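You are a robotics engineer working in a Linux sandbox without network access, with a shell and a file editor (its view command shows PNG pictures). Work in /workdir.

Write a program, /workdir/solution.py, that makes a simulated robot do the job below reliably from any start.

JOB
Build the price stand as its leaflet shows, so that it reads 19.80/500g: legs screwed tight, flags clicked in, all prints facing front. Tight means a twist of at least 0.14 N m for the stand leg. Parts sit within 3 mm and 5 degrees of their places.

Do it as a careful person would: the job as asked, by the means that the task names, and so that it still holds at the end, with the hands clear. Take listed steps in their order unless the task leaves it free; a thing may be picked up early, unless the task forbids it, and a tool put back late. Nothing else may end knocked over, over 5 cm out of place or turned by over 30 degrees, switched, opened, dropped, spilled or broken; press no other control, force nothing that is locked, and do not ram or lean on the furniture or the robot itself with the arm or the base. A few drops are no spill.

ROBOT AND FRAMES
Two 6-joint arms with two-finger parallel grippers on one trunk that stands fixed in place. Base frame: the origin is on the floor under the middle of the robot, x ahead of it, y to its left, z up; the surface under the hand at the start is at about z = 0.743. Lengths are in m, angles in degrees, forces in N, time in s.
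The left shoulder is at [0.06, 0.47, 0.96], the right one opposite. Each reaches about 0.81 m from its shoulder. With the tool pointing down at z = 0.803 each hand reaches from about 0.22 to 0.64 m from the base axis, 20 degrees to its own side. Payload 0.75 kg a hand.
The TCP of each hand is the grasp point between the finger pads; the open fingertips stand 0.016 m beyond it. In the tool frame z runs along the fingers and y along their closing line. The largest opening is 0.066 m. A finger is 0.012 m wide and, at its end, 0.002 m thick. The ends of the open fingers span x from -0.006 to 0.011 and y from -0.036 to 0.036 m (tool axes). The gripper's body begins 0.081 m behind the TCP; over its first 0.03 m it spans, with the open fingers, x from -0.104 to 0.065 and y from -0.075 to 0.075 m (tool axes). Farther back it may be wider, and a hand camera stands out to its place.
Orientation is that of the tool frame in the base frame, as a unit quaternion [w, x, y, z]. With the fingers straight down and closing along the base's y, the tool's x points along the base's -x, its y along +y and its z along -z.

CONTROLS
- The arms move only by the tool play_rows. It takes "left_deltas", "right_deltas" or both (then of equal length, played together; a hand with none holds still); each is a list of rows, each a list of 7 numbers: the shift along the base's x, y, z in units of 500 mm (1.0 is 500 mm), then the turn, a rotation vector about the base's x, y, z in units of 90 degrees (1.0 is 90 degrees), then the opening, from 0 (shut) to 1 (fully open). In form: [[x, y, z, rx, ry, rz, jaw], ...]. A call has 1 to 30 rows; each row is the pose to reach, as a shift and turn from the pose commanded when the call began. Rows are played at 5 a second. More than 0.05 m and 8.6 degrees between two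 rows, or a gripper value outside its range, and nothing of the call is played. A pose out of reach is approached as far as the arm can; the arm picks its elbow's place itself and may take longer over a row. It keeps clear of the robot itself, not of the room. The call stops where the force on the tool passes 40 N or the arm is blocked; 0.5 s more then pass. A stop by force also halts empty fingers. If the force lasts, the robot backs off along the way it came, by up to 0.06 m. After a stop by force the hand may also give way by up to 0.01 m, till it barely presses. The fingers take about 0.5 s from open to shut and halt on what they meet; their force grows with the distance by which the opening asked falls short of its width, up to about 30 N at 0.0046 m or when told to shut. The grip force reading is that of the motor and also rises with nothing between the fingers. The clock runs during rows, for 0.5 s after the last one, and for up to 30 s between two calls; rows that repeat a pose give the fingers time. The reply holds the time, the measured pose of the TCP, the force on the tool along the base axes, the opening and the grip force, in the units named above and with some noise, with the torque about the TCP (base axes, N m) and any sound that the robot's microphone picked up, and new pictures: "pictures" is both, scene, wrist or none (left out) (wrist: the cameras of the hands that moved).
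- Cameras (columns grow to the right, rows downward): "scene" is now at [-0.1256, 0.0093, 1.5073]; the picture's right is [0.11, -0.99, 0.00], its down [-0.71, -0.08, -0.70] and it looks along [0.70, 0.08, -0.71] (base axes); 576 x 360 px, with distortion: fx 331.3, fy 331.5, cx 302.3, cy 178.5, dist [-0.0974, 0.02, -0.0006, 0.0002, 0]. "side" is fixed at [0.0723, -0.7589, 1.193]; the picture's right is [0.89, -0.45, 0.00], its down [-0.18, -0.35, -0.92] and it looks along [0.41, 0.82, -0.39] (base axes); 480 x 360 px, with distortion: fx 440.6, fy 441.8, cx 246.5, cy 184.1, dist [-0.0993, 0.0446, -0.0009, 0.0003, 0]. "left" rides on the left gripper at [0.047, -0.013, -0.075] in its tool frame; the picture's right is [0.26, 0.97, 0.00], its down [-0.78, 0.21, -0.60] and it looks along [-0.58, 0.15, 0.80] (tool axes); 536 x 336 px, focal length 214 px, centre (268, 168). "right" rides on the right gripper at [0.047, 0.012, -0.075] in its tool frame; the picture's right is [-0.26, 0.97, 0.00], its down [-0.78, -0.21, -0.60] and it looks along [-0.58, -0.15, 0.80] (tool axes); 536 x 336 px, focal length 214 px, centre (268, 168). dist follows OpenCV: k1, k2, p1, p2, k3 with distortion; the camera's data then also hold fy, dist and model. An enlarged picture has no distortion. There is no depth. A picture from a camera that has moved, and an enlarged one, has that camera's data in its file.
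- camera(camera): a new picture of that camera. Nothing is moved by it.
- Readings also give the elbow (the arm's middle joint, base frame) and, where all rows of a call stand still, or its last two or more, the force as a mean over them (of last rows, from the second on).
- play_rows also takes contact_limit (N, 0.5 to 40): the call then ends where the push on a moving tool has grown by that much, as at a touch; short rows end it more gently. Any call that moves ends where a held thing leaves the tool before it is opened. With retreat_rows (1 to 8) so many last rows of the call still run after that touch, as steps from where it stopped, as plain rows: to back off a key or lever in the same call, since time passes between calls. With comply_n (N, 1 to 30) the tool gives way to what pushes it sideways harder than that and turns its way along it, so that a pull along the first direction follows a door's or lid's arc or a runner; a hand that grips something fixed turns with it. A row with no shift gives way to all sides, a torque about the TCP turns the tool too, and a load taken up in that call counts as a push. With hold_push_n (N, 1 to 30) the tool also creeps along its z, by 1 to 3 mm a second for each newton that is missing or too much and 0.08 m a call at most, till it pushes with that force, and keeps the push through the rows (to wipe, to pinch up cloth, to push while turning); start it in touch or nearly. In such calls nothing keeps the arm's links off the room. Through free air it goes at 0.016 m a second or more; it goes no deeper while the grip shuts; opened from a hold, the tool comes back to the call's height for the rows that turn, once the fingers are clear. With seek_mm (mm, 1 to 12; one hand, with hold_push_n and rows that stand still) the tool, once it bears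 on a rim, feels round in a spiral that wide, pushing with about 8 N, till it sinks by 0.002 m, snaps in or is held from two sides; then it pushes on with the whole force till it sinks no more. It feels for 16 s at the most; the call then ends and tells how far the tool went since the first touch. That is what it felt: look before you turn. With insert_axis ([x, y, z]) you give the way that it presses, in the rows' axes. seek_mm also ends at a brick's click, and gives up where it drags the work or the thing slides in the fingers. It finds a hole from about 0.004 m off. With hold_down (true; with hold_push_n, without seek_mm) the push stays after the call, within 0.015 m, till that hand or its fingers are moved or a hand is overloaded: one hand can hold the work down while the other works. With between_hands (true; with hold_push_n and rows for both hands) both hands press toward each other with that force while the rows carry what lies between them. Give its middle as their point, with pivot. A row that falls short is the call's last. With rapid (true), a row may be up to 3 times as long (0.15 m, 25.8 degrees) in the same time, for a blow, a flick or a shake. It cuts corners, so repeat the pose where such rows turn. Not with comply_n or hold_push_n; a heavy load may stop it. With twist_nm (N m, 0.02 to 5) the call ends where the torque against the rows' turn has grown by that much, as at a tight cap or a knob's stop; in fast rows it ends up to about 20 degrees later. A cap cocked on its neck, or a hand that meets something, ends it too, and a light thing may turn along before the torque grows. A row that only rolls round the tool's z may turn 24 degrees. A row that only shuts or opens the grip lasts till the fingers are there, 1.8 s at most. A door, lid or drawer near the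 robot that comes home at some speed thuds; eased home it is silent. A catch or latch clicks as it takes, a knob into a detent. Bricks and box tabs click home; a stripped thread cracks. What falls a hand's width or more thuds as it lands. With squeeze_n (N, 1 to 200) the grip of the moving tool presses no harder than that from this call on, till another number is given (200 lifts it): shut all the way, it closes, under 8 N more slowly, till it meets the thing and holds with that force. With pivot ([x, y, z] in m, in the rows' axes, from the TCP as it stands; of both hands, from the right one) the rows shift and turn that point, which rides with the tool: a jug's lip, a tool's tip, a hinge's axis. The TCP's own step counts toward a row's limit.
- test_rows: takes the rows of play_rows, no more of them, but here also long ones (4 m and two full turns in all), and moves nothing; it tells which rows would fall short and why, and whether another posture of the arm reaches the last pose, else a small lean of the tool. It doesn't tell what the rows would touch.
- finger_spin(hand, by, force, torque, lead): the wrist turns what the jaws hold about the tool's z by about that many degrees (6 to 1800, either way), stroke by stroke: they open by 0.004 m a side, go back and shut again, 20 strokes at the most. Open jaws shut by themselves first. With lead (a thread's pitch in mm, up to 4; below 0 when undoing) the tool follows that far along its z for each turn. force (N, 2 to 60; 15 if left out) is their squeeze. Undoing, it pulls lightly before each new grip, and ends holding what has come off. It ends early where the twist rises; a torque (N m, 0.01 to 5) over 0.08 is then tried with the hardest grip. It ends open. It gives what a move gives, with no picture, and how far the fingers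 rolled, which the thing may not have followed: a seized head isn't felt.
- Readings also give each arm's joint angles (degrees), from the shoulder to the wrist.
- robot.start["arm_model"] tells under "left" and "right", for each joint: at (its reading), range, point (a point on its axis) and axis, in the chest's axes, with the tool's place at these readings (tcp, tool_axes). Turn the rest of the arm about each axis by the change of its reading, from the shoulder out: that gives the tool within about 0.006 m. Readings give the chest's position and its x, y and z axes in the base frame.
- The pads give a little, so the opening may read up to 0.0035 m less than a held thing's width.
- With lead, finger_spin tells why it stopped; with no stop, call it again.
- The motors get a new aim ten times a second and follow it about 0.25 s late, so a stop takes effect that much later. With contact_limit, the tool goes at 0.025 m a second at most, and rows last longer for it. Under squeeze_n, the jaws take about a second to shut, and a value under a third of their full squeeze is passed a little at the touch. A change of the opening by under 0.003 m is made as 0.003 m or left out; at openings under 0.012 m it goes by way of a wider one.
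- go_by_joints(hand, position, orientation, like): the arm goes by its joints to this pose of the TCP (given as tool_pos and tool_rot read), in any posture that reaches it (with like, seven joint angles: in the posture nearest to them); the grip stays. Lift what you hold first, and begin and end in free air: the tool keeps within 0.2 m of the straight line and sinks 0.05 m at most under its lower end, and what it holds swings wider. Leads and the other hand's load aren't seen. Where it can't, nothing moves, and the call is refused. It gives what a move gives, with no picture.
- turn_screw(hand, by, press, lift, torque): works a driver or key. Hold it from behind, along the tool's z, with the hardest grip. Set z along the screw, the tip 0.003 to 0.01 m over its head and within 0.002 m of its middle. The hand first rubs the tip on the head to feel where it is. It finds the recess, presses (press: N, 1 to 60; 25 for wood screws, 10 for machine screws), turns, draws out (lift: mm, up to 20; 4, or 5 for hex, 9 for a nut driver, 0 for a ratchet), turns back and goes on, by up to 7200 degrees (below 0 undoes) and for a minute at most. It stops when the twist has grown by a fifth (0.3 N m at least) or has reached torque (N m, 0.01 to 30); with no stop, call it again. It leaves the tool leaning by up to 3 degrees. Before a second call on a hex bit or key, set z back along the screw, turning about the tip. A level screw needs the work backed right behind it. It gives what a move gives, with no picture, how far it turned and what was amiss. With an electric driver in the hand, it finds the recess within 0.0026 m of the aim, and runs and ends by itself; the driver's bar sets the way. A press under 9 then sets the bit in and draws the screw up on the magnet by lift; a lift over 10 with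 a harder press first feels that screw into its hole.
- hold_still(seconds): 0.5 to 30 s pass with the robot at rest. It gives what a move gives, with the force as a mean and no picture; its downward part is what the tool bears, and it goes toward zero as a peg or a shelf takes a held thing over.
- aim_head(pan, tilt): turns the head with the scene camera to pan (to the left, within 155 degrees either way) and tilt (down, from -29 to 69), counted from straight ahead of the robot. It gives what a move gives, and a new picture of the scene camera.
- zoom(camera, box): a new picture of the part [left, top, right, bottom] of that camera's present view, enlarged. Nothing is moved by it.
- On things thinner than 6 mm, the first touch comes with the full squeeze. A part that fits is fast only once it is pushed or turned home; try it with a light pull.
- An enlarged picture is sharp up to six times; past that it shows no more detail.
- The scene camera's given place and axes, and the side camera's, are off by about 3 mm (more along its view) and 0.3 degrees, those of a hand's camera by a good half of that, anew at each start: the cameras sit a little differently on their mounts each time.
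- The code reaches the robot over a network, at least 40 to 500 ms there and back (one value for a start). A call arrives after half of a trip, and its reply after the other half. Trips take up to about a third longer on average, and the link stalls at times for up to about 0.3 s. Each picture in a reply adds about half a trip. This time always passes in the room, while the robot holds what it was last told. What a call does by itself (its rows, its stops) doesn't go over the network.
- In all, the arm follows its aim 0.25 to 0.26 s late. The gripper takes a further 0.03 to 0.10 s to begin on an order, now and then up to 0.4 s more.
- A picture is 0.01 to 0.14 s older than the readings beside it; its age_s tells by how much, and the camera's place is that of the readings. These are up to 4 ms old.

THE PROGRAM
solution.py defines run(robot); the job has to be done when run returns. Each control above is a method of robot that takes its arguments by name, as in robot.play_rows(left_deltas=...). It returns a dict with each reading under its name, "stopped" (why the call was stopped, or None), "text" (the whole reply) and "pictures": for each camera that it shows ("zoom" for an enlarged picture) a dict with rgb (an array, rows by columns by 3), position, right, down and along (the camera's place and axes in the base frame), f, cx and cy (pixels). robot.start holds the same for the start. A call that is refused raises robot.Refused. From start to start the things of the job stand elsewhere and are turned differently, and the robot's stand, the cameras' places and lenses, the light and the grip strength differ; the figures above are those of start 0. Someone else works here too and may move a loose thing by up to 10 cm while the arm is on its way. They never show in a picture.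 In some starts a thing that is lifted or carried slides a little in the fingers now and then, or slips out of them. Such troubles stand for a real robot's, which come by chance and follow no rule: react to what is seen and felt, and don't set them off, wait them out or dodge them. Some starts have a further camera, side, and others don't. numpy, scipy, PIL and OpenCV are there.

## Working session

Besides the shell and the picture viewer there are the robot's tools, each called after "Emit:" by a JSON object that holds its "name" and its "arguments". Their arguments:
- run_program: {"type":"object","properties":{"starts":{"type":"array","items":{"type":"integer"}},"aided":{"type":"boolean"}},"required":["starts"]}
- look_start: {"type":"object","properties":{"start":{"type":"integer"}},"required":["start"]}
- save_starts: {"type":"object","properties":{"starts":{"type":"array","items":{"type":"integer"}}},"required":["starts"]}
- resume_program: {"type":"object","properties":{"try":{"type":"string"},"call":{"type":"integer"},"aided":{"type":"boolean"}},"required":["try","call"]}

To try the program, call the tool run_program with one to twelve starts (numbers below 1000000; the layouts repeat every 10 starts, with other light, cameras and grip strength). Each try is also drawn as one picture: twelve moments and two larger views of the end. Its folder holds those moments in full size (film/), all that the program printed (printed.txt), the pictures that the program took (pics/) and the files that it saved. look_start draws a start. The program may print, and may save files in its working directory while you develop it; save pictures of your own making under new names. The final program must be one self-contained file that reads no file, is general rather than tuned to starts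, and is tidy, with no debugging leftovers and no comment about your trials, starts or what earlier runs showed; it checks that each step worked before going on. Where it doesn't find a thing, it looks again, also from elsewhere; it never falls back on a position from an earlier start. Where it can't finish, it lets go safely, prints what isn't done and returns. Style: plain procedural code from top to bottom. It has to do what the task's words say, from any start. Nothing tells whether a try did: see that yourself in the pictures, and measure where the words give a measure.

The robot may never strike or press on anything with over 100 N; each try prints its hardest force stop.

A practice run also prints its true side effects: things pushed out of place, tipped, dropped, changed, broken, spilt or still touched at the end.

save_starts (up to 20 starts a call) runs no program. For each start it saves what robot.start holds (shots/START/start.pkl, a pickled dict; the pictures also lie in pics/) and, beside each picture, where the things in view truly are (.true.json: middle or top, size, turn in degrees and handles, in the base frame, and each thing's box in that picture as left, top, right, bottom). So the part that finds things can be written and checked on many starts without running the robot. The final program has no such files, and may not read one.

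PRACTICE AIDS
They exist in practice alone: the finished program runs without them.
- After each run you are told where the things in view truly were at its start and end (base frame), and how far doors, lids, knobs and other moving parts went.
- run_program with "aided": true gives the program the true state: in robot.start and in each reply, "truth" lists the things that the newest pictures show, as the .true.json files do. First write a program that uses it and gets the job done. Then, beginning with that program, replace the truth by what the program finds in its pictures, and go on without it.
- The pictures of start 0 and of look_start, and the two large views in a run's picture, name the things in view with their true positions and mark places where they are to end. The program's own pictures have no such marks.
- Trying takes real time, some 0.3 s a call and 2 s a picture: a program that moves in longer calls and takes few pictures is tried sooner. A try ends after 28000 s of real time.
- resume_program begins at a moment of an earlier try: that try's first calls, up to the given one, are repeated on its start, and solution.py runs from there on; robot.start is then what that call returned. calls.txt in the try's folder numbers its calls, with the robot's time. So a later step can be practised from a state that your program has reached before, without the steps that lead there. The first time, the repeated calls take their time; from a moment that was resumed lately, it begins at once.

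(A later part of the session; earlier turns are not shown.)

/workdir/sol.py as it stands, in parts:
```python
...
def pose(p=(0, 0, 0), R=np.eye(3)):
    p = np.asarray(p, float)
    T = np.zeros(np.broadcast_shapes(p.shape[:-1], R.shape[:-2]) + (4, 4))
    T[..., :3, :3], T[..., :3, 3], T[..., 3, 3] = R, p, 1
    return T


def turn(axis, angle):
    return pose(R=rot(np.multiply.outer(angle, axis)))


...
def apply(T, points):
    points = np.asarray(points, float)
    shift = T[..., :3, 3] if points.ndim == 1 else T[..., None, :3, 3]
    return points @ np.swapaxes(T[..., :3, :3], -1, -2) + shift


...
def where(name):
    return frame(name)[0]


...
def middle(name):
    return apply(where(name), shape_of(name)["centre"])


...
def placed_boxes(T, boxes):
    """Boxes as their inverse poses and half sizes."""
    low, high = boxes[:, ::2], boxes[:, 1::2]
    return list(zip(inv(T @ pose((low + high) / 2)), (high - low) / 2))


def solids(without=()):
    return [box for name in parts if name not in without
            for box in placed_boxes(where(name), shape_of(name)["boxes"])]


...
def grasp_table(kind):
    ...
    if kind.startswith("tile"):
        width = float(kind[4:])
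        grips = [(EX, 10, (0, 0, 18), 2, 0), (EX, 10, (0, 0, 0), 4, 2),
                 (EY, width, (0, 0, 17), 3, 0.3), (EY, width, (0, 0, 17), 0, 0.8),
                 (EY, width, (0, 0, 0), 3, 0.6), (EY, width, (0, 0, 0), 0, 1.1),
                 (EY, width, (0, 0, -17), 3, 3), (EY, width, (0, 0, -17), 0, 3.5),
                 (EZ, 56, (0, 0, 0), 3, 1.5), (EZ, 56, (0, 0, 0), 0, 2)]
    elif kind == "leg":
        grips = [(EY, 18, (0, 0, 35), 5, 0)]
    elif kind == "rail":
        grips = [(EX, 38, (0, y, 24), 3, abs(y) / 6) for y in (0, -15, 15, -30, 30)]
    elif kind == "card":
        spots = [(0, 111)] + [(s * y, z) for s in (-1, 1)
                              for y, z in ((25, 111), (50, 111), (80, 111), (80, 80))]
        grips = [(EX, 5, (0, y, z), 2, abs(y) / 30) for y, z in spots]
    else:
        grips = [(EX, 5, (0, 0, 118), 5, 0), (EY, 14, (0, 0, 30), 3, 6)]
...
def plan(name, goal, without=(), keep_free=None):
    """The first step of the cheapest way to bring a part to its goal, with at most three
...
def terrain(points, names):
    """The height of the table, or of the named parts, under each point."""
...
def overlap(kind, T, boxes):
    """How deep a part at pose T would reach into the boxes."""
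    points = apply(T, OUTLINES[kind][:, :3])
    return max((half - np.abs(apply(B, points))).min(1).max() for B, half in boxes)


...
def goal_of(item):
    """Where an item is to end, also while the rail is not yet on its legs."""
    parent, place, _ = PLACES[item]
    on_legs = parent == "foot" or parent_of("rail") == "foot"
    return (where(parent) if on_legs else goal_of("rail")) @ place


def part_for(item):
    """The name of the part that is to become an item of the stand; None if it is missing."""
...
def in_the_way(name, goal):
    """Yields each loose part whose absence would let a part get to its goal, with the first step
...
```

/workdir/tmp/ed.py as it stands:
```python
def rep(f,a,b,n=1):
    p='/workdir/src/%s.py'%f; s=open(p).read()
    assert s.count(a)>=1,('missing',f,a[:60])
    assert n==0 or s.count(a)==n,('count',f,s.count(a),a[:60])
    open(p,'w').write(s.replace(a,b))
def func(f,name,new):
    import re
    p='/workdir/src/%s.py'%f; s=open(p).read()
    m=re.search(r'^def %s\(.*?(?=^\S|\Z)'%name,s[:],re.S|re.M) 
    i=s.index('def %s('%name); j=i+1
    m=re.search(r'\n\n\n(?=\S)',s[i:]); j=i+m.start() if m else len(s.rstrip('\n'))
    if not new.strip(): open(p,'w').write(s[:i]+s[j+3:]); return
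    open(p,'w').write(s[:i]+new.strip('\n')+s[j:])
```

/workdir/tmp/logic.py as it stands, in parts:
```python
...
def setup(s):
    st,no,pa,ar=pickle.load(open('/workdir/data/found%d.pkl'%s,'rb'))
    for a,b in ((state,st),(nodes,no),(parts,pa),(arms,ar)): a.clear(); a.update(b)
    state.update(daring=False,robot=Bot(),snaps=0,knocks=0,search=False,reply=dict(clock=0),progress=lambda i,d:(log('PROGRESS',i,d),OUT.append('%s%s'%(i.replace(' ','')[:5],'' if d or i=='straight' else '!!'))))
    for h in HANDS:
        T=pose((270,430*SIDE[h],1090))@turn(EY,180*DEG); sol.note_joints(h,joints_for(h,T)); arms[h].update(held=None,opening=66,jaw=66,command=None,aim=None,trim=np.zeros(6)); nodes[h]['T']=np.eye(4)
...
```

```bash
cd /workdir; cat tmp/lay2.py; cat src/p5.py
```

```text
"""which tile poses can be gripped at all"""
from logic import *
from lay import gap
import collections
os.chdir('/workdir/tmp/w/t'); setup(33); r=np.random.default_rng(int(sys.argv[1]))
names={i:part_for(i) for i in ('rail','left leg','right leg','yuan','one','nine','eight','zero')}
for k,n in enumerate(names.values()):
    if n!='rail': nodes[n]['T']=pose((2000,100*k,0))
n=names['yuan']; kind='tile30'; C=collections.Counter(); state['daring']=True
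boxes=[(T,h) for T,h in solids([n])+placed_boxes(np.eye(4),SURROUNDINGS) if inv(T)[2,3]+h@np.abs(T[:3,2])>1]
B=[(455,-10),(455,-10),(455,40),(455,-10),(455,90),(455,-110),(455,-10),(505,-40),(505,90),(455,90)]
t=time.time()
while C["all"]<int(sys.argv[2]):
    bx,by=B[r.integers(10)]; nodes['base']['T']=pose((-bx,-by,-751))
    p=np.array([r.uniform(*map(float,sys.argv[3:5])),r.uniform(-305,292),0]); T=pose(p)@turn(EZ,r.uniform(0,7))@up(28); lying=False
    if p[0]+bx>635: continue
    if gap(kind,T,boxes)<7 or overlap(kind,T,boxes)>0: continue
    z=terrain(apply(T,SHAPES[kind]['corners']),['board']); zc=terrain(p[None],['board'])[0]
    if np.ptp(z)>0.1 and zc<z.max():
        out=unit(p*(abs(p[0])>150,abs(p[1])>250,0)); d=T[:3,0]*np.sign(T[:3,0]@out)
        if d@out>0.6:
            lying=True; T=pose(p+33*d)@pose(R=T[:3,:3])@up(5)@turn(EY,r.choice([90,-90])*DEG); z=terrain(apply(T,SHAPES[kind]['corners']),['board'])
        else: continue
    T=up(z.max())@T
    if overlap(kind,T,boxes)>0: continue
    nodes[n]['T']=T; C['all']+=1
    c=sol.first_grasps(n,obstacles([n,'rail']))[1]
    if np.isfinite(c.min()): C['direct']+=1; continue
    res='never'
    for other in ('card','star','round'):
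        c=sol.first_grasps(n,obstacles([n,'rail',other]))[1].min(1)
        if np.isfinite(c.min()):
            cc=sol.first_grasps(other,obstacles([other,'rail']))[1].min(1)
            res=other+(' lifted' if np.isfinite(c+cc[::-1]).any() else ' one-handed')
    C[res]+=1
    if 'lifted' not in res: print(res,(bx,by),middle(n).round(0),'L'*lying,'yaw %.0f'%np.degrees(np.arctan2(T[1,1],T[0,1])))
print(C)


# ---------------------------------------------------------------------------- finding things

COUNTS = {"card": 1, "star": 1, "round": 1, "rail": 1, "foot": 1,
          "tile44": 1, "tile30": 8, "tile16": 1, "leg": 2}
BONUS = {"lying": 0.0, "leaning": -0.1, "perched": 0.0}
LEAST_MARK = {"card": 1.15, "star": 1.42, "round": 1.42}
WORK_AREA = np.array([(x, y, 0.0) for x in (-235, 270) for y in (-370, 370)])


def outline_of(shape):
    """Some of the edge samples of a shape, with its turned parts taken as prisms."""
    edges = [shape["edges"]]
    for x, y, profile in shape["lathes"]:
        for (r0, z0), (r1, z1) in zip(profile, profile[1:]):
            for a in np.arange(12 if z1 - z0 > 3 else 0) * 30:
                out, n1, n2 = rot(np.outer((a + np.array([0, -15, 15])) * DEG, EZ)) @ EX
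                edges.append(line((x, y, z0) + r0 * out, (x, y, z1) + r1 * out, n1, n2))
    edges = np.vstack(edges)
    edges = edges[(edges[:, 6:9] * edges[:, 9:]).sum(1) < 0.99]
    return edges[::len(edges) // (280 if shape["lathes"] else 80)]


OUTLINES = {kind: outline_of(shape) for kind, shape in SHAPES.items()}


def tint(view, colour):
    """How far each pixel has a colour, from 0 to 1."""
    r, g, b = np.moveaxis(view["tones"] ** 2, 2, 0)
    most = np.maximum(r, g)
    u, v = (g - b) / most, (r - g) / most
    tests = {"yellow": (u - 0.8 * v - 0.25, v + 0.14, 0.33 - v),
             "orange": (u - 0.18, v - 0.33, 0.75 - v), "red": (v - 0.65, 0.18 - u),
             "green": (u - 0.3, -v - 0.48), "steel": (0 * u - 0.02, 0.1 - np.hypot(u, v) / 2),
             "dark": (0.62 - most / np.median(most), 0.25 - np.abs(u), 0.25 - np.abs(v))}
    return np.clip(0.5 + np.min(tests[colour], 0) / 0.1, 0, 1)


def open_pixels(view, names):
    """The pixels that show neither the robot nor the named parts."""
    mask = np.ones(view["rgb"].shape[:2], np.float32)
    for name in names:
        for box in shape_of(name)["boxes"] + np.tile([-1, 1], 3):
            points = [(x, y, z) for x in box[:2] for y in box[2:4] for z in box[4:]]
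            pixels, depth = project(view, apply(where(name), points))
            if depth.min() > 10:
                cv2.fillConvexPoly(mask, cv2.convexHull(np.int32(pixels.round())), 0)
    middles, radii = view["balls"]
    for pixel, depth, radius in zip(*project(view, middles), radii):
        if depth > radius + 15:
            cv2.circle(mask, np.int32(pixel).tolist(), int(view["f"] * 1.2 * radius / depth), 0, -1)
    return mask


def outline_scores(view, kind, T, layers, blur):
    """How well the outlines of a part at these poses lie on edges and enclose its colour."""
    edges, scores = OUTLINES[kind], []
    points, n1, n2 = edges[:, :3], edges[:, 6:9], edges[:, 9:]
    sharp = (n1 * n2).sum(1) < 0.8
    for T in np.array_split(T, len(T) // 2000 + 1):
        eye = apply(inv(T), view["T"][:3, 3])
        one, two = (eye @ n.T > (points * n).sum(1) for n in (n1, n2))
        i, j = np.nonzero((one != two) | (one & sharp))
        on, along, inside = (project(view, apply(T, points + d)[i, j])[0]
                             for d in (0, edges[:, 3:6], -2 * (n1 + n2)))
        within, beyond = (sample(layers, p, cv2.BORDER_CONSTANT) for p in (inside, 2 * on - inside))
        value = edge_agreement(view, on, unit(along - on), blur) + within[:, 0]
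        value -= 0.5 * beyond[:, 0] * (one != two)[i, j]
        scores.append(np.bincount(i, within[:, 1] * value, len(T))
                      / np.bincount(i, 0.75 * within[:, 1] + 0.25, len(T)))
    return np.concatenate(scores)


def terrain(points, names):
    """The height of the table, or of the named parts, under each point."""
    heights = np.full(len(points), TABLE_TOP)
    for T, half in solids([name for name in parts if name not in names]):
        over = (np.abs(apply(T, points)[:, :2]) < half[:2]).all(1)
        heights[over] = np.maximum(heights[over], inv(T)[2, 3] + half[2])
    return heights


def lying_poses(kind):
    """The ways a loose part can rest over the origin, and whether each is a leaning one."""
    tilts = {"leg": (0, 96.6), "foot": (0,), "rail": (0, 90), "card": (0, 90, 20, 45, 70),
             "star": (0, 92), "round": (0, 92)}.get(kind, (0, 90, 25, 45, 65))
    ways = [(turn(EY, tilt * DEG), "leaning" if 0 < tilt < 90 else "lying",
             360 if tilt % 90 else 180) for tilt in tilts]
    ways += [(turn(EX, 90 * DEG), "lying", 180)] * kind.startswith("tile")
    shape, poses = SHAPES[kind], []
    for T, rest, span in ways:
        T = T @ pose(-shape["centre"])
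        T = up(-apply(T, shape["edges"][:, :3])[:, 2].min()) @ T
        step = 15 if shape["radius"] < 60 else 6
        poses += [(turn(EZ, a * DEG) @ T, rest) for a in range(0, span, step)]
    return poses


def seats(kind):
    """The holders that a kind of part can sit in, as the parts they belong to and poses there."""
    if kind.startswith("tile"):
        places = [("board", (x, y, 29)) for x, y in RACK_SLOTS]
        places += [("rail", (POCKET_X, y, RAIL_TOP - POCKET_DEPTH + 28))
                   for y, width in POCKETS.values() if width >= int(kind[4:])]
    elif kind in ("star", "round"):
        places = [(parent, (x, s * y, z)) for s in (-1, 1)
                  for parent, x, y, z in (("board", -125, 60, 16),
                                          ("rail", 0, HOLE_Y, RAIL_TOP + 1))]
    else:
        places = {"card": [("board", (140, 0, 1)), ("rail", (SLOT_X, 0, RAIL_TOP - SLOT_DEPTH))],
                  "leg": [("foot", (0, y, FOOT_TOP + 4)) for y in (-STUD_Y, STUD_Y)],
                  "rail": [("foot", (0, 0, FOOT_TOP + LEG_SHOULDER))], "foot": []}[kind]
    yaws = np.arange(0, 180, 12) if kind in ("star", "round") else (0,)
    return [(parent, pose(p) @ turn(EZ, a * DEG)) for parent, p in places for a in yaws
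            if known(parent) and (parent != "rail" or parts["rail"]["seated"])]


def perches():
    """The poses of a rail that lies on top of one leg's peg or of both, instead of over them."""
    rise, yaws = LEG_TOP - LEG_SHOULDER, turn(EZ, np.array([-6, -3, 0, 3, 6]) * DEG)
    ways = [pose((0, y, 0)) @ yaws @ turn(EX, -rise / (2 * y)) @ pose((0, -y, 0))
            for y in (-STUD_Y, STUD_Y)]
    ways += [pose((x, y, rise)) @ yaws for x in range(-12, 13, 6) for y in range(-30, 31, 10)]
    return where("foot") @ up(FOOT_TOP + LEG_SHOULDER) @ np.vstack(ways)


def heart_of(kind):
    """The point in the midst of a part's colour."""
    return np.array((0, 0, 112.0)) if kind in ("star", "round") else SHAPES[kind]["centre"]


def candidates(view, kind, aim, reach):
    """The best different poses for a part that shows within a reach of a point in the view."""
    shape, layers, scale = SHAPES[kind], layers_for(view, kind), pixels_per_mm(view, aim)
    step = max(3, shape["radius"] / 12)
    grid = np.meshgrid(*(np.arange(a, b, step) for a, b in WORK_AREA[::3, :2].T), 0)
    grid = np.reshape(grid, (3, -1)).T
    grid[:, 2] = terrain(grid, ["board"] + ["foot"] * known("foot"))
    raised = np.c_[grid[:, :2], terrain(grid, ["rail"] * known("rail"))]
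    grid = np.vstack([grid, raised[raised[:, 2] > grid[:, 2]]])
    ray = unit(aim - view["T"][:3, 3])
    grid = grid[np.linalg.norm(np.cross(grid - aim, ray), axis=1) < reach + shape["radius"]]
    busy = 5 * scale * np.linalg.norm(edge_field(view, 0), axis=2) * layers[..., 1]
    seeds = cv2.GaussianBlur(busy if kind == "leg" else layers[..., 0], (0, 0), 3 * scale)
    poses = [where(parent) @ T for parent, T in seats(kind)]
    rests = [parent for parent, _ in seats(kind)]
    if kind == "rail" and known("foot"):
        poses += list(perches())
        rests += ["perched"] * (len(poses) - len(rests))
    for T, rest in lying_poses(kind):
        pixels = project(view, grid + apply(T, heart_of(kind)))[0]
        shows = sample(seeds, pixels, cv2.BORDER_CONSTANT) > 0.4
        poses += list(pose(grid[shows]) @ T)
        rests += [rest] * shows.sum()
    poses, rests = np.reshape(poses, (-1, 4, 4)), np.array(rests)
    near = np.linalg.norm(np.cross(apply(poses, heart_of(kind)) - aim, ray), axis=1) < reach
    if not near.any():
        return []
    poses, rests = poses[near], rests[near]
    scores = outline_scores(view, kind, poses, layers, round(max(1, step * scale / 2.5), 1))
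    scores += np.array([BONUS.get(rest, 0.25) for rest in rests]) * (0.3 if kind == "leg" else 1)
    scores += 0.012 * np.minimum(terrain(apply(poses, shape["centre"]), ["board"]), 0)
    order, best = np.argsort(-scores)[:8000], []
    poses, rests, scores = poses[order], rests[order], scores[order]
    hearts, axes = apply(poses, heart_of(kind)), np.abs(poses[:, :3, :3])
    left = np.ones(len(order), bool)
    while left.any() and len(best) < 80:
        k = left.argmax()
        best.append(dict(kind=kind, T=poses[k], score=scores[k], rest=str(rests[k]),
                         heart=hearts[k]))
        left &= ((np.linalg.norm(hearts - hearts[k], axis=1) > 4 * step) | (rests != rests[k])
                 | ((np.abs(axes - axes[k]).max((1, 2)) > 0.4) & (reach < 200)))
    return best


def plainly_seated(guess):
    return guess["rest"] not in BONUS and guess["score"] > 1.25


def layers_for(view, kind):
    """For each pixel, whether it has a kind's colour and whether it is still to be explained."""
    grounds = [name for name in ("board", "rail", "foot") if known(name)]
    covers = [name for name in parts if known(name) and name not in grounds]
    free = open_pixels(view, covers + ["rail"] * (kind == "foot" and known("rail")))
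    if kind == "leg":
        for name in grounds:
            edges = seen_edges(view, shape_of(name), where(name), [], 3000, False)
            for pixel in project(view, edges[:, :3])[0]:
                cv2.circle(free, np.int32(pixel.round()).tolist(), 2, 0, -1)
    return np.dstack([tint(view, SHAPES[kind]["colour"]) * free, free]).astype(np.float32)


def settle(view, guess):
    """Refines a candidate in a close view. Returns it with its fit and a mark of its worth."""
    kind, T, shape = guess["kind"], guess["T"], SHAPES[guess["kind"]]
    centre, layers, boxes = apply(T, shape["centre"]), layers_for(view, kind), screens()
    size, loose = max(3, shape["radius"] / 15), guess["rest"] in BONUS
    spread = LOOSE * {"lying": (size, size, 0.6, 0.8, 0.8, 8 if size < 4 else 3),
                      "perched": (4, 4, 1, 1, 4, 2)}.get(guess["rest"], (4, 4, 2, 10, 10, 10))
    prior = doubt("board" if loose else guess["rest"], view["camera"], centre)
    prior += np.diag(spread ** 2) if loose else spread_at(centre, 1.5 * PLAY[kind], heel(kind, T))

    def score(d, cov):
        blur = power_of_two(pixels_per_mm(view, centre) * np.sqrt(cov[0, 0]) / 3)
        return (outline_scores(view, kind, twist(d, centre) @ T, layers, blur)
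                - 0.004 * (d @ np.linalg.inv(prior) * d).sum(1))

    if loose:
        d = search(score, np.zeros(6), prior, 4, 150)
        T, centre = twist(d, centre) @ T, centre + d[:3]
        prior = np.diag(np.minimum(spread, LOOSE * (1, 1, 1, 3, 3, 2)) ** 2)
    fit = fit_edges([view], shape, T, centre, prior, boxes)
    if fit is None or (loose and overlap(kind, fit["T"], boxes) > 4):
        return None
    outline = outline_scores(view, kind, fit["T"][None], layers, 1.0)[0]
    hull = cv2.convexHull(np.float32(project(view, apply(fit["T"], shape["corners"]))[0]))
    mark = fit["support"] + outline / (1.2 if kind == "leg" else 2) + BONUS.get(guess["rest"], 0.2)
    return dict(guess, fit=fit, spread=spread, outline=outline, mark=mark,
                area=cv2.contourArea(hull))


def overlap(kind, T, boxes):
    """How deep a part at pose T would reach into the boxes."""
    points = apply(T, OUTLINES[kind][:, :3])
    return max((half - np.abs(apply(B, points))).min(1).max() for B, half in boxes)


def missing(kind):
    return COUNTS[kind] - sum(part["kind"] == kind and not part["lost"] for part in parts.values())


def find_in(view, kinds, aim):
    """Looks for the missing parts of these kinds in a view, and at each likely spot closely."""
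    def best_first(view, aim, reach):
        guesses = [g for kind in kinds if missing(kind) for g in candidates(view, kind, aim, reach)]
        return sorted(guesses, key=lambda g: -g["score"] - plainly_seated(g))

    camera, tried, failures = view["camera"], [], 0
    for spot in best_first(view, aim, 1000):
        kind, shape = spot["kind"], SHAPES[spot["kind"]]
        pixel = project(view, spot["heart"][None])[0]
        reach = 0.6 * shape["radius"]
        apart = reach * pixels_per_mm(view, spot["heart"])
        if any(np.linalg.norm(pixel - old) < apart for old in tried):
            continue
        faint = spot["score"] < (0.25 if kind == "leg" else 0.5)
        if failures > 7 or faint or not any(map(missing, kinds)):
            break
        if tried and sample(layers_for(view, kind), pixel)[0, 1] < 0.5 and kind != "leg":
            continue
        tried.append(pixel)
        region = round_about(apply(spot["T"], shape["centre"]), shape["radius"] + 15)
        close = snap(camera, box_round(camera, region))
        rivals = best_first(close, spot["heart"], reach)
        sorts = [(g["kind"], g["rest"]) for g in rivals]
        rivals = [g for k, g in enumerate(rivals) if k < 3
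                  or (g["score"] > rivals[0]["score"] - 0.35 and sorts[k] not in sorts[:k])]
        rivals += [dict(g, T=twist(np.r_[0, 0, 0, np.pi * EZ], g["heart"]) @ g["T"])
                   for g in rivals if g["kind"] == "rail"]
        rivals = [r for r in (settle(close, g) for g in rivals) if r]
        best = max(rivals, key=lambda r: r["mark"] + 0.3 * (np.log(r["area"]) + plainly_seated(r)),
                   default=None)
        if (best and best["fit"]["support"] > 0.65 and best["mark"] > LEAST_MARK.get(kind, 1.25)
                and (best["outline"] > 0.85 or not best["kind"].startswith("tile"))):
            adopt(close, best)
        else:
            failures += 1


def adopt(view, find):
    """Enters a find among the parts, under the first name of its kind that is free."""
    kind, fit, rest = find["kind"], find["fit"], find["rest"]
    names = [kind] if COUNTS[kind] == 1 else [f"{kind} {k}" for k in range(COUNTS[kind])]
    name = next(name for name in names if name not in parts or parts[name]["lost"])
    ways = [np.eye(4), turn(EZ, np.pi)] if kind in ("foot", "card", "star", "round") else []
    about = max(ways, key=lambda way: front_mark(view, name, fit["T"] @ way), default=np.eye(4))
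    T = fit["T"] @ about
    if kind == "foot":
        flat = pose(T[:3, 3] * (1, 1, 0)) @ turn(EZ, np.arctan2(T[1, 0], T[0, 0]))
        put_part(name, kind, flat, 5 * SLIDING)
    else:
        put_part(name, kind, T, find["spread"])
    if rest not in BONUS:
        pin_down(name, rest, inv(where(rest)) @ find["T"] @ about, True)
    parts[name].update({"prints": np.zeros((len(TILES), 4)), "failed grasps": [],
                        "failed places": []})
    absorb(name, view["camera"], middle(name), inv(view["T"]) @ T, fit["info"], fit["pull"])
    read_tile(view, name, T)


def front_mark(view, name, T):
    """How well a view bears out that a part's front is where pose T has it."""
    if name == "foot":
        return T[:3, 0] @ (where(name)[:3, 0] if name in parts else EX)
    facing = -np.sign(apply(inv(T), view["T"][:3, 3])[0])
    if name == "card":
        return facing
    points = [(-2.5 * facing, y, z) for y in range(-12, 13) for z in range(104, 121)]
    colours = sample(view["rgb"], project(view, apply(T, points))[0])
    return facing * ((colours.min(1) > 0.7 * colours.max(1)).mean() - 0.08)


# ---------------------------------------------------------------------------- reading the tiles
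# Each tile gathers evidence for every print and for each of the four ways round that it can be.

TILES = {"yuan": "Y", "one": "1", "nine": "9", "point": ".", "eight": "8", "zero": "0",
         "weight": "/500g", "three": "3", "five": "5", "seven": "7"}
FLIPS = [np.eye(4)] + [turn(axis, np.pi) for axis in (EX, EY, EZ)]
FACES = ((pose((-5, 0, 0), np.c_[-EY, EZ, -EX]), 56), (pose((0, 0, 28), np.c_[-EY, EX, EZ]), 10))
YUAN = np.array([[(-9, 21), (0, 7.5)], [(9, 21), (0, 7.5)], [(0, 7.5), (0, -10)],
                 [(-6.5, 5), (6.5, 5)], [(-6.5, -2.3), (6.5, -2.3)]])
# The large digits are strokes between the corners of a seven-segment figure.
DIGITS = {"1": "gh", "9": "dcabfe", "8": "abfeacd", "0": "abfea", "3": "abdcdfe", "5": "bacdfe",
          "7": "abf"}
NODES = dict(a=(-9.2, 23.5), b=(9.2, 23.5), c=(-9.2, 7.1), d=(9.2, 7.1), e=(-9.2, -9.3),
             f=(9.2, -9.3), g=(0, 23.5), h=(0, -9.3))


def tile_kind(tile):
    return f"tile{POCKETS.get(tile, (0, 30))[1]}"


ROWS = {kind: [k for k, tile in enumerate(TILES) if tile_kind(tile) == kind]
        for kind in map(tile_kind, TILES)}


def draw_print(tile, height):
    """The ink on a tile's front or on its top end, at two cells a mm."""
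    text, front = TILES[tile], height > 10
    ink = np.zeros((10 * height, 10 * int(tile_kind(tile)[4:])), np.uint8)

    def draw(strokes, width):
        pixels = np.array(strokes) * (10, -10) + np.array(ink.shape[::-1]) / 2
        cv2.polylines(ink, np.int32(pixels), False, 255, int(10 * width))

    if text == "Y":
        draw(YUAN if front else 0.21 * (YUAN - (0, 5.5)), 3.2 if front else 1.0)
    elif text == ".":
        draw([[(0, -5 * front)] * 2], 8.5 if front else 3.8)
    elif front and text in DIGITS:
        draw([[NODES[node] for node in DIGITS[text]]], 4.7)
    elif text == "1":
        draw([[(-1.6, 2), (0.2, 3.1), (0.2, -3.1), (-1.8, -3.1), (2, -3.1)]], 1.2)
    else:
        page = cv2.putText(np.zeros((200, 600), np.uint8), text if front else text.strip("/"),
                           (20, 120), cv2.FONT_HERSHEY_SIMPLEX, 3, 255, 13)
        x, y, w, h = cv2.boundingRect(page)
        size = (310, 110) if front else (200, 70) if len(text) > 1 else (49, 74)
        top, left = (ink.shape[0] - size[1]) // 2, (ink.shape[1] - size[0]) // 2
        ink[top:top + size[1], left:left + size[0]] = cv2.resize(page[y:y + h, x:x + w], size)
    return cv2.resize(np.float32(ink) / 255, None, fx=0.2, fy=0.2, interpolation=cv2.INTER_AREA)


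PRINTS = {(tile, height): draw_print(tile, height) for tile in TILES for _, height in FACES}


def ink_edges(tile):
    """The outlines of the strokes on a tile's front; small lettering is left out."""
    ink, face = np.uint8(cv2.resize(PRINTS[tile, 56], None, fx=5, fy=5) > 0.5), FACES[0][0]
    edges = [np.zeros((0, 12))]
    contours = cv2.findContours(ink, cv2.RETR_LIST, cv2.CHAIN_APPROX_NONE)[0]
    for contour in contours if tile != "weight" else ():
        places = (contour[::10, 0] + 0.5 - np.array(ink.shape[::-1]) / 2) / (10, -10)
        points = apply(face, np.c_[places, np.zeros(len(places))])
        along = unit(np.roll(points, 1, 0) - np.roll(points, -1, 0))
        edges.append(np.c_[points, along, np.tile(face[:3, 2], (len(points), 2))])
    return np.vstack(edges)


INK = {tile: ink_edges(tile) for tile in TILES}


def best_reading(name):
    """The likeliest print of a tile and way round, and by how much it leads the next best."""
    rows = ROWS[parts[name]["kind"]]
    evidence = parts[name]["prints"][rows]
    row, flip = np.unravel_index(evidence.argmax(), evidence.shape)
    return list(TILES)[rows[row]], FLIPS[flip], np.diff(np.sort(evidence, None))[-1]


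def printed_shape(name):
    """The shape of a part; that of a tile that has been read takes in the edges of its print."""
    shape = shape_of(name)
    if name.startswith("tile"):
        tile, flip, lead = best_reading(name)
        if lead > 4:
            ink = (INK[tile].reshape(-1, 3) @ flip[:3, :3]).reshape(-1, 12)
            shape = dict(shape, edges=np.vstack([shape["edges"], ink]))
    return shape


def face_costs(view, name, face, height):
    """How badly a face fits a blank and each print; None if the view does not show it."""
    kind, eye = parts[name]["kind"], view["T"][:3, 3]
    width, facing = int(kind[4:]), unit(apply(inv(face), eye))[2]
    if facing < 0.2:
        return None
    v, u = np.mgrid[height / 2 - 0.25:-height / 2:-0.5, 0.25 - width / 2:width / 2:0.5]
    points = apply(face, np.c_[u.ravel(), v.ravel(), 0 * u.ravel()])
    pixels = project(view, points)[0].reshape(u.shape + (2,))
    covered = hidden(points, eye, screens(name), view["balls"], 1).reshape(u.shape)
    shows = ~covered & in_frame(view, pixels)
    shows = np.float32(shows & (np.abs(u) < width / 2 - 1) & (np.abs(v) < height / 2 - 0.7))
    green = sample(view["tones"], pixels)[..., 1] ** 2
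    kernel = np.ones((1, 17) if height == 10 else (17, 17), np.uint8)
    ink = shows * (1 - green / cv2.morphologyEx(green, cv2.MORPH_CLOSE, kernel))
    blur = np.hypot(0.5, 1.2 / np.linalg.norm(pixels[(0, 1), (1, 0)] - pixels[0, 0], axis=1))
    blank = (ink ** 2).sum() + 0.06 ** 2 * ink.size
    costs = np.full(len(TILES), blank)
    for k, tile in enumerate(TILES):
        if tile_kind(tile) == kind:
            glyph = cv2.GaussianBlur(PRINTS[tile, height], (0, 0), blur[0], sigmaY=blur[1])
            cross, energy = (cv2.matchTemplate(np.pad(a, 3), b, cv2.TM_CCORR)
                             for a, b in ((ink, glyph), (shows, glyph ** 2)))
            gain = np.clip(cross / (energy + 1e-6), min(facing, 0.45), 0.9)
            costs[k] += (gain ** 2 * energy - 2 * gain * cross).min()
    return blank, costs


def read_tile(view, name, T):
    """Adds what a view shows of a tile's faces to its evidence."""
    if not name.startswith("tile") or best_reading(name)[2] > 40:
        return
    for face, height in FACES:
        seen = [face_costs(view, name, T @ flip @ face, height) for flip in FLIPS]
        if any(seen):
            blank = next(blank for blank, _ in filter(None, seen))
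            costs = np.transpose([own[1] if own else np.full(len(TILES), blank) for own in seen])
            parts[name]["prints"] -= np.minimum(8 * (costs / costs.min() - 1), 10)


def tile_named(tile):
    """The part that is likeliest to be a tile, turned the way round that its prints show."""
    names = [name for name in parts if parts[name]["kind"] == tile_kind(tile) and known(name)]
    rows = ROWS[tile_kind(tile)]
    table = np.reshape([parts[name]["prints"][rows].max(1) for name in names], (-1, len(rows)))
    for i, j in zip(*linear_sum_assignment(table, maximize=True)):
        if list(TILES)[rows[j]] == tile:
            part, at, cov = parts[names[i]], nodes[names[i]]["at"], state["cov"]
            flip = (part["prints"][rows[j]] + (0.5, 0, 0, 0)).argmax()
            part["prints"] = part["prints"][:, np.arange(4) ^ flip]
            nodes[names[i]]["T"] = nodes[names[i]]["T"] @ FLIPS[flip]
            cov[at] = adjoint(FLIPS[flip]) @ cov[at]
            cov[:, at] = cov[:, at] @ adjoint(FLIPS[flip]).T
            return names[i]
    return None
```

```bash
cd /workdir; cat src/p3.py
```

```text
# ---------------------------------------------------------------------------- room and reach

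def gaps(middles, radii, boxes):
    """For each set of balls, its least distance from the boxes, up to 30 mm."""
    points = middles.reshape(-1, 3)
    radius = np.tile(radii, len(middles))
    low, high = (points.T - radius - 30).copy(), (points.T + radius + 30).copy()
    least = np.full(len(points), 30.0)
    outer = low.min(1), high.max(1)
    for T, half in boxes:
        centre, reach = -T[:3, 3] @ T[:3, :3], half @ np.abs(T[:3, :3])
        a, b = centre - reach, centre + reach
        if (a < outer[1]).all() and (b > outer[0]).all():
            k = np.flatnonzero((low[2] < b[2]) & (low[1] < b[1]) & (high[1] > a[1])
                               & (low[0] < b[0]) & (high[0] > a[0]))
            beyond = np.maximum(np.abs(apply(T, points[k])) - half, 0)
            least[k] = np.minimum(least[k], np.sqrt((beyond ** 2).sum(1)) - radius[k])
    return least.reshape(len(middles), -1).min(1)


BERTH = 2.0


def obstacles(without=()):
    """All that the hands keep off. Small loose parts topple easily and get a wider berth."""
    boxes = placed_boxes(np.eye(4), SURROUNDINGS) + placed_boxes(where("base"), DECK)
    for name in (name for name in parts if name not in without):
        berth = BERTH * (is_loose(name) and name != "rail" and not state["daring"])
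        boxes += placed_boxes(where(name), shape_of(name)["boxes"] + np.tile([-berth, berth], 3))
    return boxes


def part_balls(shape):
    """Balls that cover a shape, for carrying it."""
    balls = []
    for box in shape["boxes"]:
        low, high = box[::2], box[1::2]
        r = max((high - low).min() / 2, (high - low).max() / 30)
        grid = [np.linspace(a + r, b - r, int((b - a) / (1.6 * r)) + 1) if b - a > 2.1 * r
                else [(a + b) / 2] for a, b in zip(low, high)]
        balls += [(x, y, z, 1.2 * r) for x in grid[0] for y in grid[1] for z in grid[2]]
    return np.array(balls)


def tool_balls(hand, opening, load=None):
    """The balls of a hand with a margin round its body, and those of what it carries."""
    balls = hand_balls(hand, opening)
    balls[:, 3] += np.clip((-balls[:, 2] - 20) / 20, 0, 3)
    if load:
        carried = part_balls(shape_of(load))
        carried[:, :3] = apply(nodes[load]["T"], carried[:, :3])
        balls = np.vstack([balls, carried])
    return balls


def clearance(hand, q, balls, boxes, other_arm=True):
    middles, radii = arm_balls(true_links(hand, q), balls)
    least = gaps(middles, radii, boxes)
    if other_arm:
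        others, sizes = robot_balls([OTHER[hand]])
        big, near = radii > 5, sizes > 5
        near &= (np.abs(others - middles.mean((0, 1))) < np.ptp(middles, axis=(0, 1)) + 150).all(1)
        for other, size in zip(others[near], sizes[near]):
            apart = np.linalg.norm(middles[:, big] - other, axis=2) - radii[big] - size - 10
            least = np.minimum(least, apart.min(1))
    return least


def joints_at(hand, T):
    """The joint readings at which the hand truly has this pose."""
    return joints_for(hand, inv(where("base")) @ T) - joint_error(hand)


def tool_at(hand, q):
    return true_links(hand, q)[6]


def stretch(hand, a, b, balls, boxes):
    """Postures along a straight way in joint space, with their travel and clearance."""
    span = np.linalg.norm(balls[:, :2], axis=1).max()
    count = int(np.abs(b - a) @ (600, 600, 450, 220, 260, span) / 7) + 2
    q = np.linspace(a, b, count)
    tips = apply(links(hand, q)[6], [(0, 0, 30), (-100, 0, -110), (0, 70, -85), (0, -70, -85)])
    travel = np.r_[0, np.cumsum(np.linalg.norm(np.diff(tips, axis=0), axis=2).max(1))]
    return q, travel, clearance(hand, q, balls, boxes)


def postures_near(hand, q, count, spread):
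    """Random postures that hold the hand higher and nearer to its shoulder."""
    T = tool_at(hand, q)
    inward = unit((apply(where("base"), shoulder(hand)) - T[:3, 3]) * (1, 1, 0))
    shifts = rng.uniform(15, 230 / (1 + 2 * spread), (count, 1)) * (
        EZ + inward * rng.uniform(0, 1, (count, 1)) ** 2
        + rng.normal(0, 0.25 + spread, (count, 3)) * (1, 1, 0.3))
    leans = rng.normal(0, 8 * DEG * spread, (count, 3))
    postures = joints_at(hand, twist(np.c_[shifts, leans], T[:3, 3]) @ T)
    return postures[joint_room(postures) > -3 * DEG]


def route(hand, goal, balls, boxes):
    """A free way to a posture as a list of stretches, or None. Ways branch out from both ends
    till they can be joined; the room that they must keep grows with the distance from the ends."""
    def free(a, b, first, last):
        q, travel, room = stretch(hand, a, b, balls, boxes)
        need = np.minimum(first + 0.1 * travel, last + 0.1 * (travel[-1] - travel))
        return (q, room, travel[-1]) if (room >= np.minimum(need, margin)).all() else None

    ends = np.array([arms[hand]["q"], goal])
    trees = [[dict(q=q, need=room - 1.5, ways=[], length=0)]
             for q, room in zip(ends, clearance(hand, ends, balls, boxes))]
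    for count, spread, margin in ((0, 0, 14), (12, 0, 14), (40, 0, 14), (60, 1, 12), (60, 1, 9),
                                  (60, 0.5, 6)):
        for tree in trees:
            highest = sorted(tree, key=lambda node: -tool_at(hand, node["q"])[2, 3])
            stems = tree[:1] + highest[:3] * bool(spread)
            for stem in stems:
                for q in postures_near(hand, stem["q"], count // len(stems), spread):
                    way = free(stem["q"], q, stem["need"], 30)
                    if way:
                        tree.append(dict(q=q, need=stem["need"] + 0.1 * way[2],
                                         ways=stem["ways"] + [way], length=stem["length"] + way[2]))
        pairs = sorted(((a, b) for a in trees[0] for b in trees[1]),
                       key=lambda pair: pair[0]["length"] + pair[1]["length"])
        for a, b in pairs[::1 + len(pairs) // 60]:
            across = free(a["q"], b["q"], a["need"], b["need"])
            if across:
                back = [(q[::-1], room[::-1]) for q, room, _ in b["ways"][::-1]]
                return [way[:2] for way in a["ways"] + [across]] + back
    return None


# ---------------------------------------------------------------------------- moving
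# The servos are soft and have friction, so each command leads its posture by the expected
# sag and drag, and a move ends with the command where the joints do not creep.

SAG = np.array([0, -0.162, -0.15, -0.7, -0.05, -1.8]) * DEG
DRAG = np.array([0.15, 0.2, 0.25, 0.12, 0.1, 0.1]) * DEG
LOAD_DRAG = np.array([0, 0.085, 0.03, 0, 0, 0]) * DEG
STIFFNESS = np.array([43, 265, 227, 10, 37, 10.4])


def command_for(hand, q, direction=0.0, force=np.zeros(3)):
    """The commanded tool pose that holds a posture, drags it along or pushes with a force."""
    frames = links(hand, q)
    torque = weight_torques(hand, frames)
    push = joint_torques(hand, frames, [(5, frames[6][:3, 3], force @ where("base")[:3, :3])])
    drag = DRAG + LOAD_DRAG * np.abs(torque)
    return links(hand, q + SAG * torque + direction * drag + push / STIFFNESS)[6]


def stance(hand):
    """The posture that a hand was last sent to, or after a touch the one that it reads."""
    return arms[hand]["q"] if arms[hand]["aim"] is None else arms[hand]["aim"]


def commands_along(hand, postures, force=np.zeros(3)):
    direction, commands = np.zeros(6), []
    for before, q in zip([stance(hand), *postures], postures):
        direction = np.clip(direction + (q - before) / (0.05 * DEG), -1, 1)
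        commands.append(command_for(hand, q, direction, force))
    return commands


def take_command(hand):
    """Gives a hand a known command where it stands; after a stop the command is not known."""
    robot, arm = state["robot"], arms[hand]
    arm["command"] = T = command_for(hand, stance(hand))
    orientation = np.roll(Rotation.from_matrix(T[:3, :3]).as_quat(), 1)
    try:
        note(robot.go_by_joints(hand=hand, position=(T[:3, 3] / 1000).tolist(),
                                orientation=orientation.tolist(),
                                like=list(state["reply"][hand + "_joint angles"])))
    except robot.Refused:
        pass


def send(commands, **options):
    """Plays each hand's commanded poses as rows. Returns why the robot stopped, or None."""
    for hand in commands:
        if arms[hand]["command"] is None:
            take_command(hand)
    hands, queue = list(commands), list(np.stack(list(commands.values()), 1))
    while queue:
        rows, first = [], np.array([arms[hand]["command"] for hand in hands])
        last = first
        while queue and len(rows) < 30 and angle(inv(first) @ last).max() < 150 * DEG:
            d = np.array([between(A, B, A[:3, 3]) for A, B in zip(last, queue[0])])
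            part = (np.linalg.norm(d.reshape(-1, 2, 3), axis=2) / (48, 8.3 * DEG)).max()
            last = queue.pop(0) if part <= 1 else twist(d / np.ceil(part), last[:, :3, 3]) @ last
            rows.append([np.r_[between(A, B, A[:3, 3]) / np.repeat([500, 90 * DEG], 3),
                               arms[hand]["jaw"] / FULL_OPENING].tolist()
                         for hand, A, B in zip(hands, first, last)])
        deltas = {hand + "_deltas": list(own) for hand, own in zip(hands, zip(*rows))}
        reply = note(state["robot"].play_rows(**deltas, pictures="none", **options))
        for hand, T in zip(hands, last):
            arms[hand]["command"] = T
        if reply["stopped"] or "out of reach" in reply["text"]:
            for hand in HANDS:
                arms[hand].update(command=None, aim=None)
            state["knocks"] += "force on the tool" in reply["text"] or "blocked" in reply["text"]
            return reply["stopped"] or "out of reach"
    return None


def follow(hand, postures, free=True):
    """Goes through postures, one a row, and comes to rest. Free means that nothing is touched."""
    commands = commands_along(hand, postures)
    stopped = send({hand: commands + commands[-1:] * 3 + [command_for(hand, postures[-1])]})
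    arms[hand]["aim"] = postures[-1] if free and not stopped else None
    return not stopped


def travel(hand, T):
    """Moves a hand to a pose by a free way, slowly where room is scarce."""
    arm, goal = arms[hand], joints_at(hand, T)
    if joint_room(goal) < -3 * DEG:
        return False
    balls = tool_balls(hand, arm["opening"] if arm["held"] else arm["jaw"], arm["held"])
    boxes = obstacles([arm["held"]])
    ways = route(hand, goal, balls, boxes)
    if ways is None and clearance(hand, arm["q"][None], balls, boxes)[0] < 2:
        slide(hand, up(LIFT) @ where(hand))
        ways = route(hand, goal, balls, boxes)
    if ways is None:
        return False
    postures = []
    for q, room in ways:
        T = links(hand, q)[6]
        shift = np.linalg.norm(np.diff(T[:, :3, 3], axis=0), axis=1)
        pace = np.clip(room[1:] * 1.5 - 3, 8, 42)
        rows = np.r_[0, np.cumsum(np.maximum(shift / pace, angle(inv(T[:-1]) @ T[1:]) / (7 * DEG)))]
        steps = np.linspace(0, rows[-1], int(rows[-1]) + 2)[1:]
        part = np.interp(steps, rows, np.linspace(0, 1, len(q)))
        postures += list(q[0] + part[:, None] * (q[-1] - q[0]))
    arm["trim"] = np.zeros(6)
    return follow(hand, np.array(postures))


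def trimmed(hand, T):
    """The postures to send a hand to, so that it truly comes to these poses."""
    return joints_at(hand, twist(arms[hand]["trim"], T[..., :3, 3]) @ T)


def slide(hand, T, pace=6.0, free=True, hop=0.0):
    """Moves a hand straight to a pose, allowing for how far it has fallen short of late.
    With a hop it rises on the way, so that it arrives from above."""
    arm, here, start = arms[hand], where(hand), tool_at(hand, stance(hand))
    if arm["aim"] is not None:
        miss = np.clip(between(here, start, here[:3, 3]), -6 * LOOSE, 6 * LOOSE)
        arm["trim"] = 0.4 * arm["trim"] + 0.6 * miss
    d = between(start, twist(arm["trim"], T[:3, 3]) @ T, start[:3, 3])
    length = max(np.linalg.norm(d[:3]), np.linalg.norm(d[3:]) / (0.8 * DEG)) + 4 * hop
    share = np.linspace(0, 1, int(length / pace) + 2)[1:]
    way = up(hop * np.sin(np.pi * share)) @ twist(np.outer(share, d), start[:3, 3]) @ start
    postures = joints_at(hand, way)
    return joint_room(postures).min() > -5 * DEG and follow(hand, postures, free)


def advance(hand, T):
    """Slides a hand to a pose. False if it cannot, or if its fingers have run into something."""
    if slide(hand, T) and (inv(T) @ where(hand))[2, 3] > -8:
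        return True
    arms[hand]["aim"] = None
    return False


def miss_of(hand, T):
    return np.linalg.norm(where(hand)[:3, 3] - T[:3, 3])


def set_jaw(hand, opening):
    arms[hand]["jaw"] = float(np.clip(opening, 0, FULL_OPENING))
    send({hand: [command_for(hand, stance(hand))] * 3})


def park(hand):
    """Takes a hand to its own side, out of the other's way and of the head's view."""
    spot = where("base") @ pose((270, 430 * SIDE[hand], 1090)) @ turn(EY, 180 * DEG)
    return miss_of(hand, spot) < 20 or travel(hand, spot)


def make_room(hand):
    if not arms[OTHER[hand]]["held"]:
        park(OTHER[hand])
```

```bash
cd /workdir; cat tmp/lay.py | head -40; cat > tmp/lay3.py <<'EOF'
"""dropped legs: is there a way on"""
from logic import *
from lay import gap
import collections
os.chdir('/workdir/tmp/w/t'); r=np.random.default_rng(int(sys.argv[1])); C=collections.Counter()
def drop(n,kind,lo,hi):
    boxes=[(T,h) for T,h in solids([n])+placed_boxes(np.eye(4),SURROUNDINGS) if inv(T)[2,3]+h@np.abs(T[:3,2])>1]
    while True:
        p=np.array([r.uniform(lo[0],hi[0]),r.uniform(lo[1],hi[1]),0])
        T=pose(p)@turn(EZ,r.uniform(0,7))@pose((-30,0,13.9))@turn(EY,96.6*DEG)
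        z=terrain(apply(T,[(0,0,0),(0,0,15),(0,0,50),(0,0,63)]),['board','foot'])
        if np.ptp(z)>0.1: continue
        T=up(z.max()+0.3)@T
        if overlap(kind,T,solids([n]))<0.3: return T
t=time.time()
while C['all']<int(sys.argv[2]):
    s=int(r.integers(30,40)); setup(s); item=r.choice(['left leg','right leg']); n=part_for(item)
    sg=1 if item=='left leg' else -1
    nodes[n]['T']=drop(n,'leg',(-150,min(0,sg*200)),(60,max(0,sg*200))); C['all']+=1
    res='never'
    for daring in (False,True):
        state['daring']=daring
        if plan(n,goal_of(item)): res='direct'+'D'*daring; break
    else:
        for other,step in in_the_way(n,goal_of(item)): res='move '+parts[other]['kind']; break
    C[res]+=1
    if 'direct' not in res: print(s,res,middle(n).round(0),where(n)[:2,2].round(2),flush=True)
print(C,time.time()-t)
EOF
cd tmp; timeout 550 ../py lay3.py 0 60
```

```text
"""dry runs of the planner on wholly random layouts: lay.py first last step | seeds"""
from logic import *
import logic
def gap(kind,T,boxes):
    pts=apply(T,OUTLINES[kind][:,:3])
    return min(np.linalg.norm(np.maximum(np.abs(apply(B,pts))-h,0),axis=1).min() for B,h in boxes)
def scatter(r):
    bx=505 if r.random()<0.2 else 455; by=r.choice([-110,-60,-40,-10,-10,40,90])
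    nodes['base']['T']=pose((-bx,-by,-751))@twist(np.r_[r.normal(0,3.5,2),r.normal(0,1.5),0,0,r.normal(0,0.4)*DEG])
    for h in HANDS: nodes[h+' joints']['T']=nodes[h+' joints']['T']+r.normal(0,0.15,6)*DEG
    names={i:part_for(i) for i in ('rail','left leg','right leg','yuan','one','nine','eight','zero')}
    for k,n in enumerate(names.values()):
        if n!='rail': nodes[n]['T']=pose((2000,100*k,0))
    out=['B(%d,%d)'%(bx,by)]
    for i,n in names.items():
        kind=parts[n]['kind']
        boxes=[(T,h) for T,h in solids([n])+placed_boxes(np.eye(4),SURROUNDINGS) if inv(T)[2,3]+h@np.abs(T[:3,2])>1]
        for _ in range(2000):
            if i=='rail':
                T=pose((80,0,0)); tag=''
                if bx>500: T=pose((80+r.uniform(-25,3),r.uniform(-30,30),0))@turn(EZ,(r.normal(0,1.5)+180*(r.random()<0.5))*DEG); tag='rail(%.0f,%.0f,%.0f)'%(*T[:2,3],six(T)[5])
            elif 'leg' in i:
                s=1 if i[0]=='l' else -1; T=pose((-100,155*s,0)); tag=''
                if r.random()<0.6:
                    T=pose((-100+r.uniform(-27,20),s*(155+r.uniform(-23,22)),0))@turn(EZ,r.uniform(0,7))@resting_poses('leg')[1]; tag='%sL(%.0f,%.0f)'%(i[0],*apply(T,(0,0,30))[:2])
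            else:
                lying=r.random()<0.2; p=np.array([r.uniform(-205,205),r.uniform(-320,290),0])
                T=pose(p)@turn(EZ,r.uniform(0,7))@(up(5)@turn(EY,r.choice([90,-90])*DEG) if lying else up(28))
                z=terrain(apply(T,SHAPES[kind]['corners']),['board'])
                if np.ptp(z)>0.1 or z[0]>1: continue
                T=up(z[0])@T; tag='%s(%.0f,%.0f%s)'%(i[:3],*p[:2],'L'*lying)
                base=apply(inv(where('base')),p)
                if min(np.linalg.norm((base-shoulder(h))[:2]) for h in HANDS)>690: continue
            if gap(kind,T,boxes)>(12 if kind.startswith('tile') else 4) and overlap(kind,T,boxes)<0: nodes[n]['T']=T; out.append(tag); break
    return [o for o in out if o]
def one(seed):
    os.makedirs('/workdir/tmp/w/l%d'%seed,exist_ok=True); os.chdir('/workdir/tmp/w/l%d'%seed); open('log.txt','w'); setup(33); OUT.clear(); t=time.time(); LEAN[0]=0
    mv=scatter(np.random.default_rng(seed)); checkpoint('ready')
    try: res=sol.build()
    except Exception: res=traceback.format_exc()[-700:]
python3.13: can't open file '/workdir/lay3.py': [Errno 2] No such file or directory
```

```bash
cd /workdir; cat py; timeout 560 ./py tmp/lay3.py 0 80
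```

```text
#!/bin/bash
export OMP_NUM_THREADS=1 OPENBLAS_NUM_THREADS=1 PYTHONPATH=/workdir:$PYTHONPATH; cd /workdir; ./build.sh; exec python3 "$@"
```

```bash
cd /workdir; tail -8 tmp/lay.py; cat tmp/lay3.py | head -3; ls tmp/w | head -30; time ./py tmp/lay3.py 0 3; echo rc $?
```

```text
    os.makedirs('/workdir/tmp/w/l%d'%seed,exist_ok=True); os.chdir('/workdir/tmp/w/l%d'%seed); open('log.txt','w'); setup(33); OUT.clear(); t=time.time(); LEAN[0]=0
    mv=scatter(np.random.default_rng(seed)); checkpoint('ready')
    try: res=sol.build()
    except Exception: res=traceback.format_exc()[-700:]
    if res: checkpoint('end')
    print(seed,'ok' if not res else 'FAIL '+str(res[0] if isinstance(res,list) else res),'grips',sum(o in('l','r') for o in OUT),'T?'*OUT.count('T?'),' '.join(mv),'%.0fs'%(time.time()-t),flush=True)
if __name__=='__main__':
    for seed in (range(*map(int,sys.argv[2:])) if sys.argv[1]=='r' else map(int,sys.argv[1:])): one(seed)
"""dropped legs: is there a way on"""
from logic import *
from lay import gap
30
31
32
33
34
35
36
37
38
39
b0_30
b0_31
b0_32
b0_33
b0_34
b0_35
b0_36
b0_37
b0_38
b0_39
b2_30
b2_31
b2_32
b2_33
b2_34
b2_35
b2_36
b2_37
b2_38
b2_39
Still running in the background as job /tmp/bash_jobs.1000/05c94fec7bc8 (pid 20764).
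```

```bash
cd /workdir; kill -- -$(cat /tmp/bash_jobs.1000/05c94fec7bc8/pid); sed -i 's/if overlap(kind,T,solids(\[n\]))<0.3: return T/if overlap(kind,up(1)@T,solids([n]))<0.3: return T/' tmp/lay3.py; cat > tmp/a.py <<'EOF'
from logic import *
T=pose((-30,0,13.9))@turn(EY,96.6*DEG)
print(apply(T,OUTLINES['leg'][:,:3])[:,2].min())
EOF
timeout 60 ./py tmp/a.py; timeout 100 ./py tmp/lay3.py 0 5
```

```text
-1.8371469462921173
```

```bash
cd /workdir; sed -i 's/T=up(z.max()+0.3)@T/T=up(z.max()+1.9)@T/; s/up(1)@T,solids/T,solids/' tmp/lay3.py; timeout 400 ./py tmp/lay3.py 0 80
```

```text
38 never [ -6. -71.  24.] [ 0.11 -0.99]
33 never [-47. 178.  12.] [0.96 0.25]
34 move tile30 [  52. -170.   12.] [0.86 0.5 ]
32 move tile30 [ -34. -142.   12.] [-0.96  0.25]
31 move star [-111.  -25.   12.] [ 0.82 -0.56]
33 never [-115.  -30.   12.] [ 0.86 -0.5 ]
33 move round [-109.   -7.   12.] [-0.01 -0.99]
36 never [ 33. -10.  12.] [-0.26  0.96]
34 move tile30 [ 38. -97.  12.] [0.47 0.87]
32 never [  -0. -121.   12.] [-0.93 -0.34]
34 move tile30 [  28. -174.   12.] [-0.88 -0.46]
39 move round [-130.  -18.   12.] [ 0.65 -0.75]
38 move round [-97. -37.  12.] [-0.2  -0.97]
35 never [-121.   25.   12.] [0.99 0.08]
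36 never [-98.  41.  12.] [-0.32 -0.94]
32 move tile30 [ -57. -142.   12.] [-0.84 -0.52]
Counter({'all': 80, 'direct': 54, 'directD': 10, 'never': 7, 'move tile30': 5, 'move round': 3, 'move star': 1}) 38.11455678939819
```

```bash
cd /workdir; cp -r src tmp/src_ctx15a; cd tmp; cat > e.py <<'EOF'
from ed import *
rep('p4','''        grips = [(EY, 18, (0, 0, 35), 5, 0)]''','''        grips = [(EY, 18, (0, 0, 35), 5, 0), (EY, 18, (0, 0, 44), 3, 10), (EY, 18, (0, 0, 27), 3, 10),
                 (EY, 28, (0, 0, 8), 4, 12)]''')
EOF
python3 e.py; cd ..; timeout 500 ./py tmp/lay3.py 0 80
```

```text
34 move rail [  52. -170.   12.] [0.86 0.5 ]
31 move round [-111.  -25.   12.] [ 0.82 -0.56]
33 move round [-109.   -7.   12.] [-0.01 -0.99]
36 move rail [ 33. -10.  12.] [-0.26  0.96]
32 never [  -0. -121.   12.] [-0.93 -0.34]
39 move round [-130.  -18.   12.] [ 0.65 -0.75]
35 move star [-121.   25.   12.] [0.99 0.08]
36 move star [-98.  41.  12.] [-0.32 -0.94]
Counter({'all': 80, 'direct': 66, 'directD': 6, 'move round': 3, 'move rail': 2, 'move star': 2, 'never': 1}) 117.30575466156006
```

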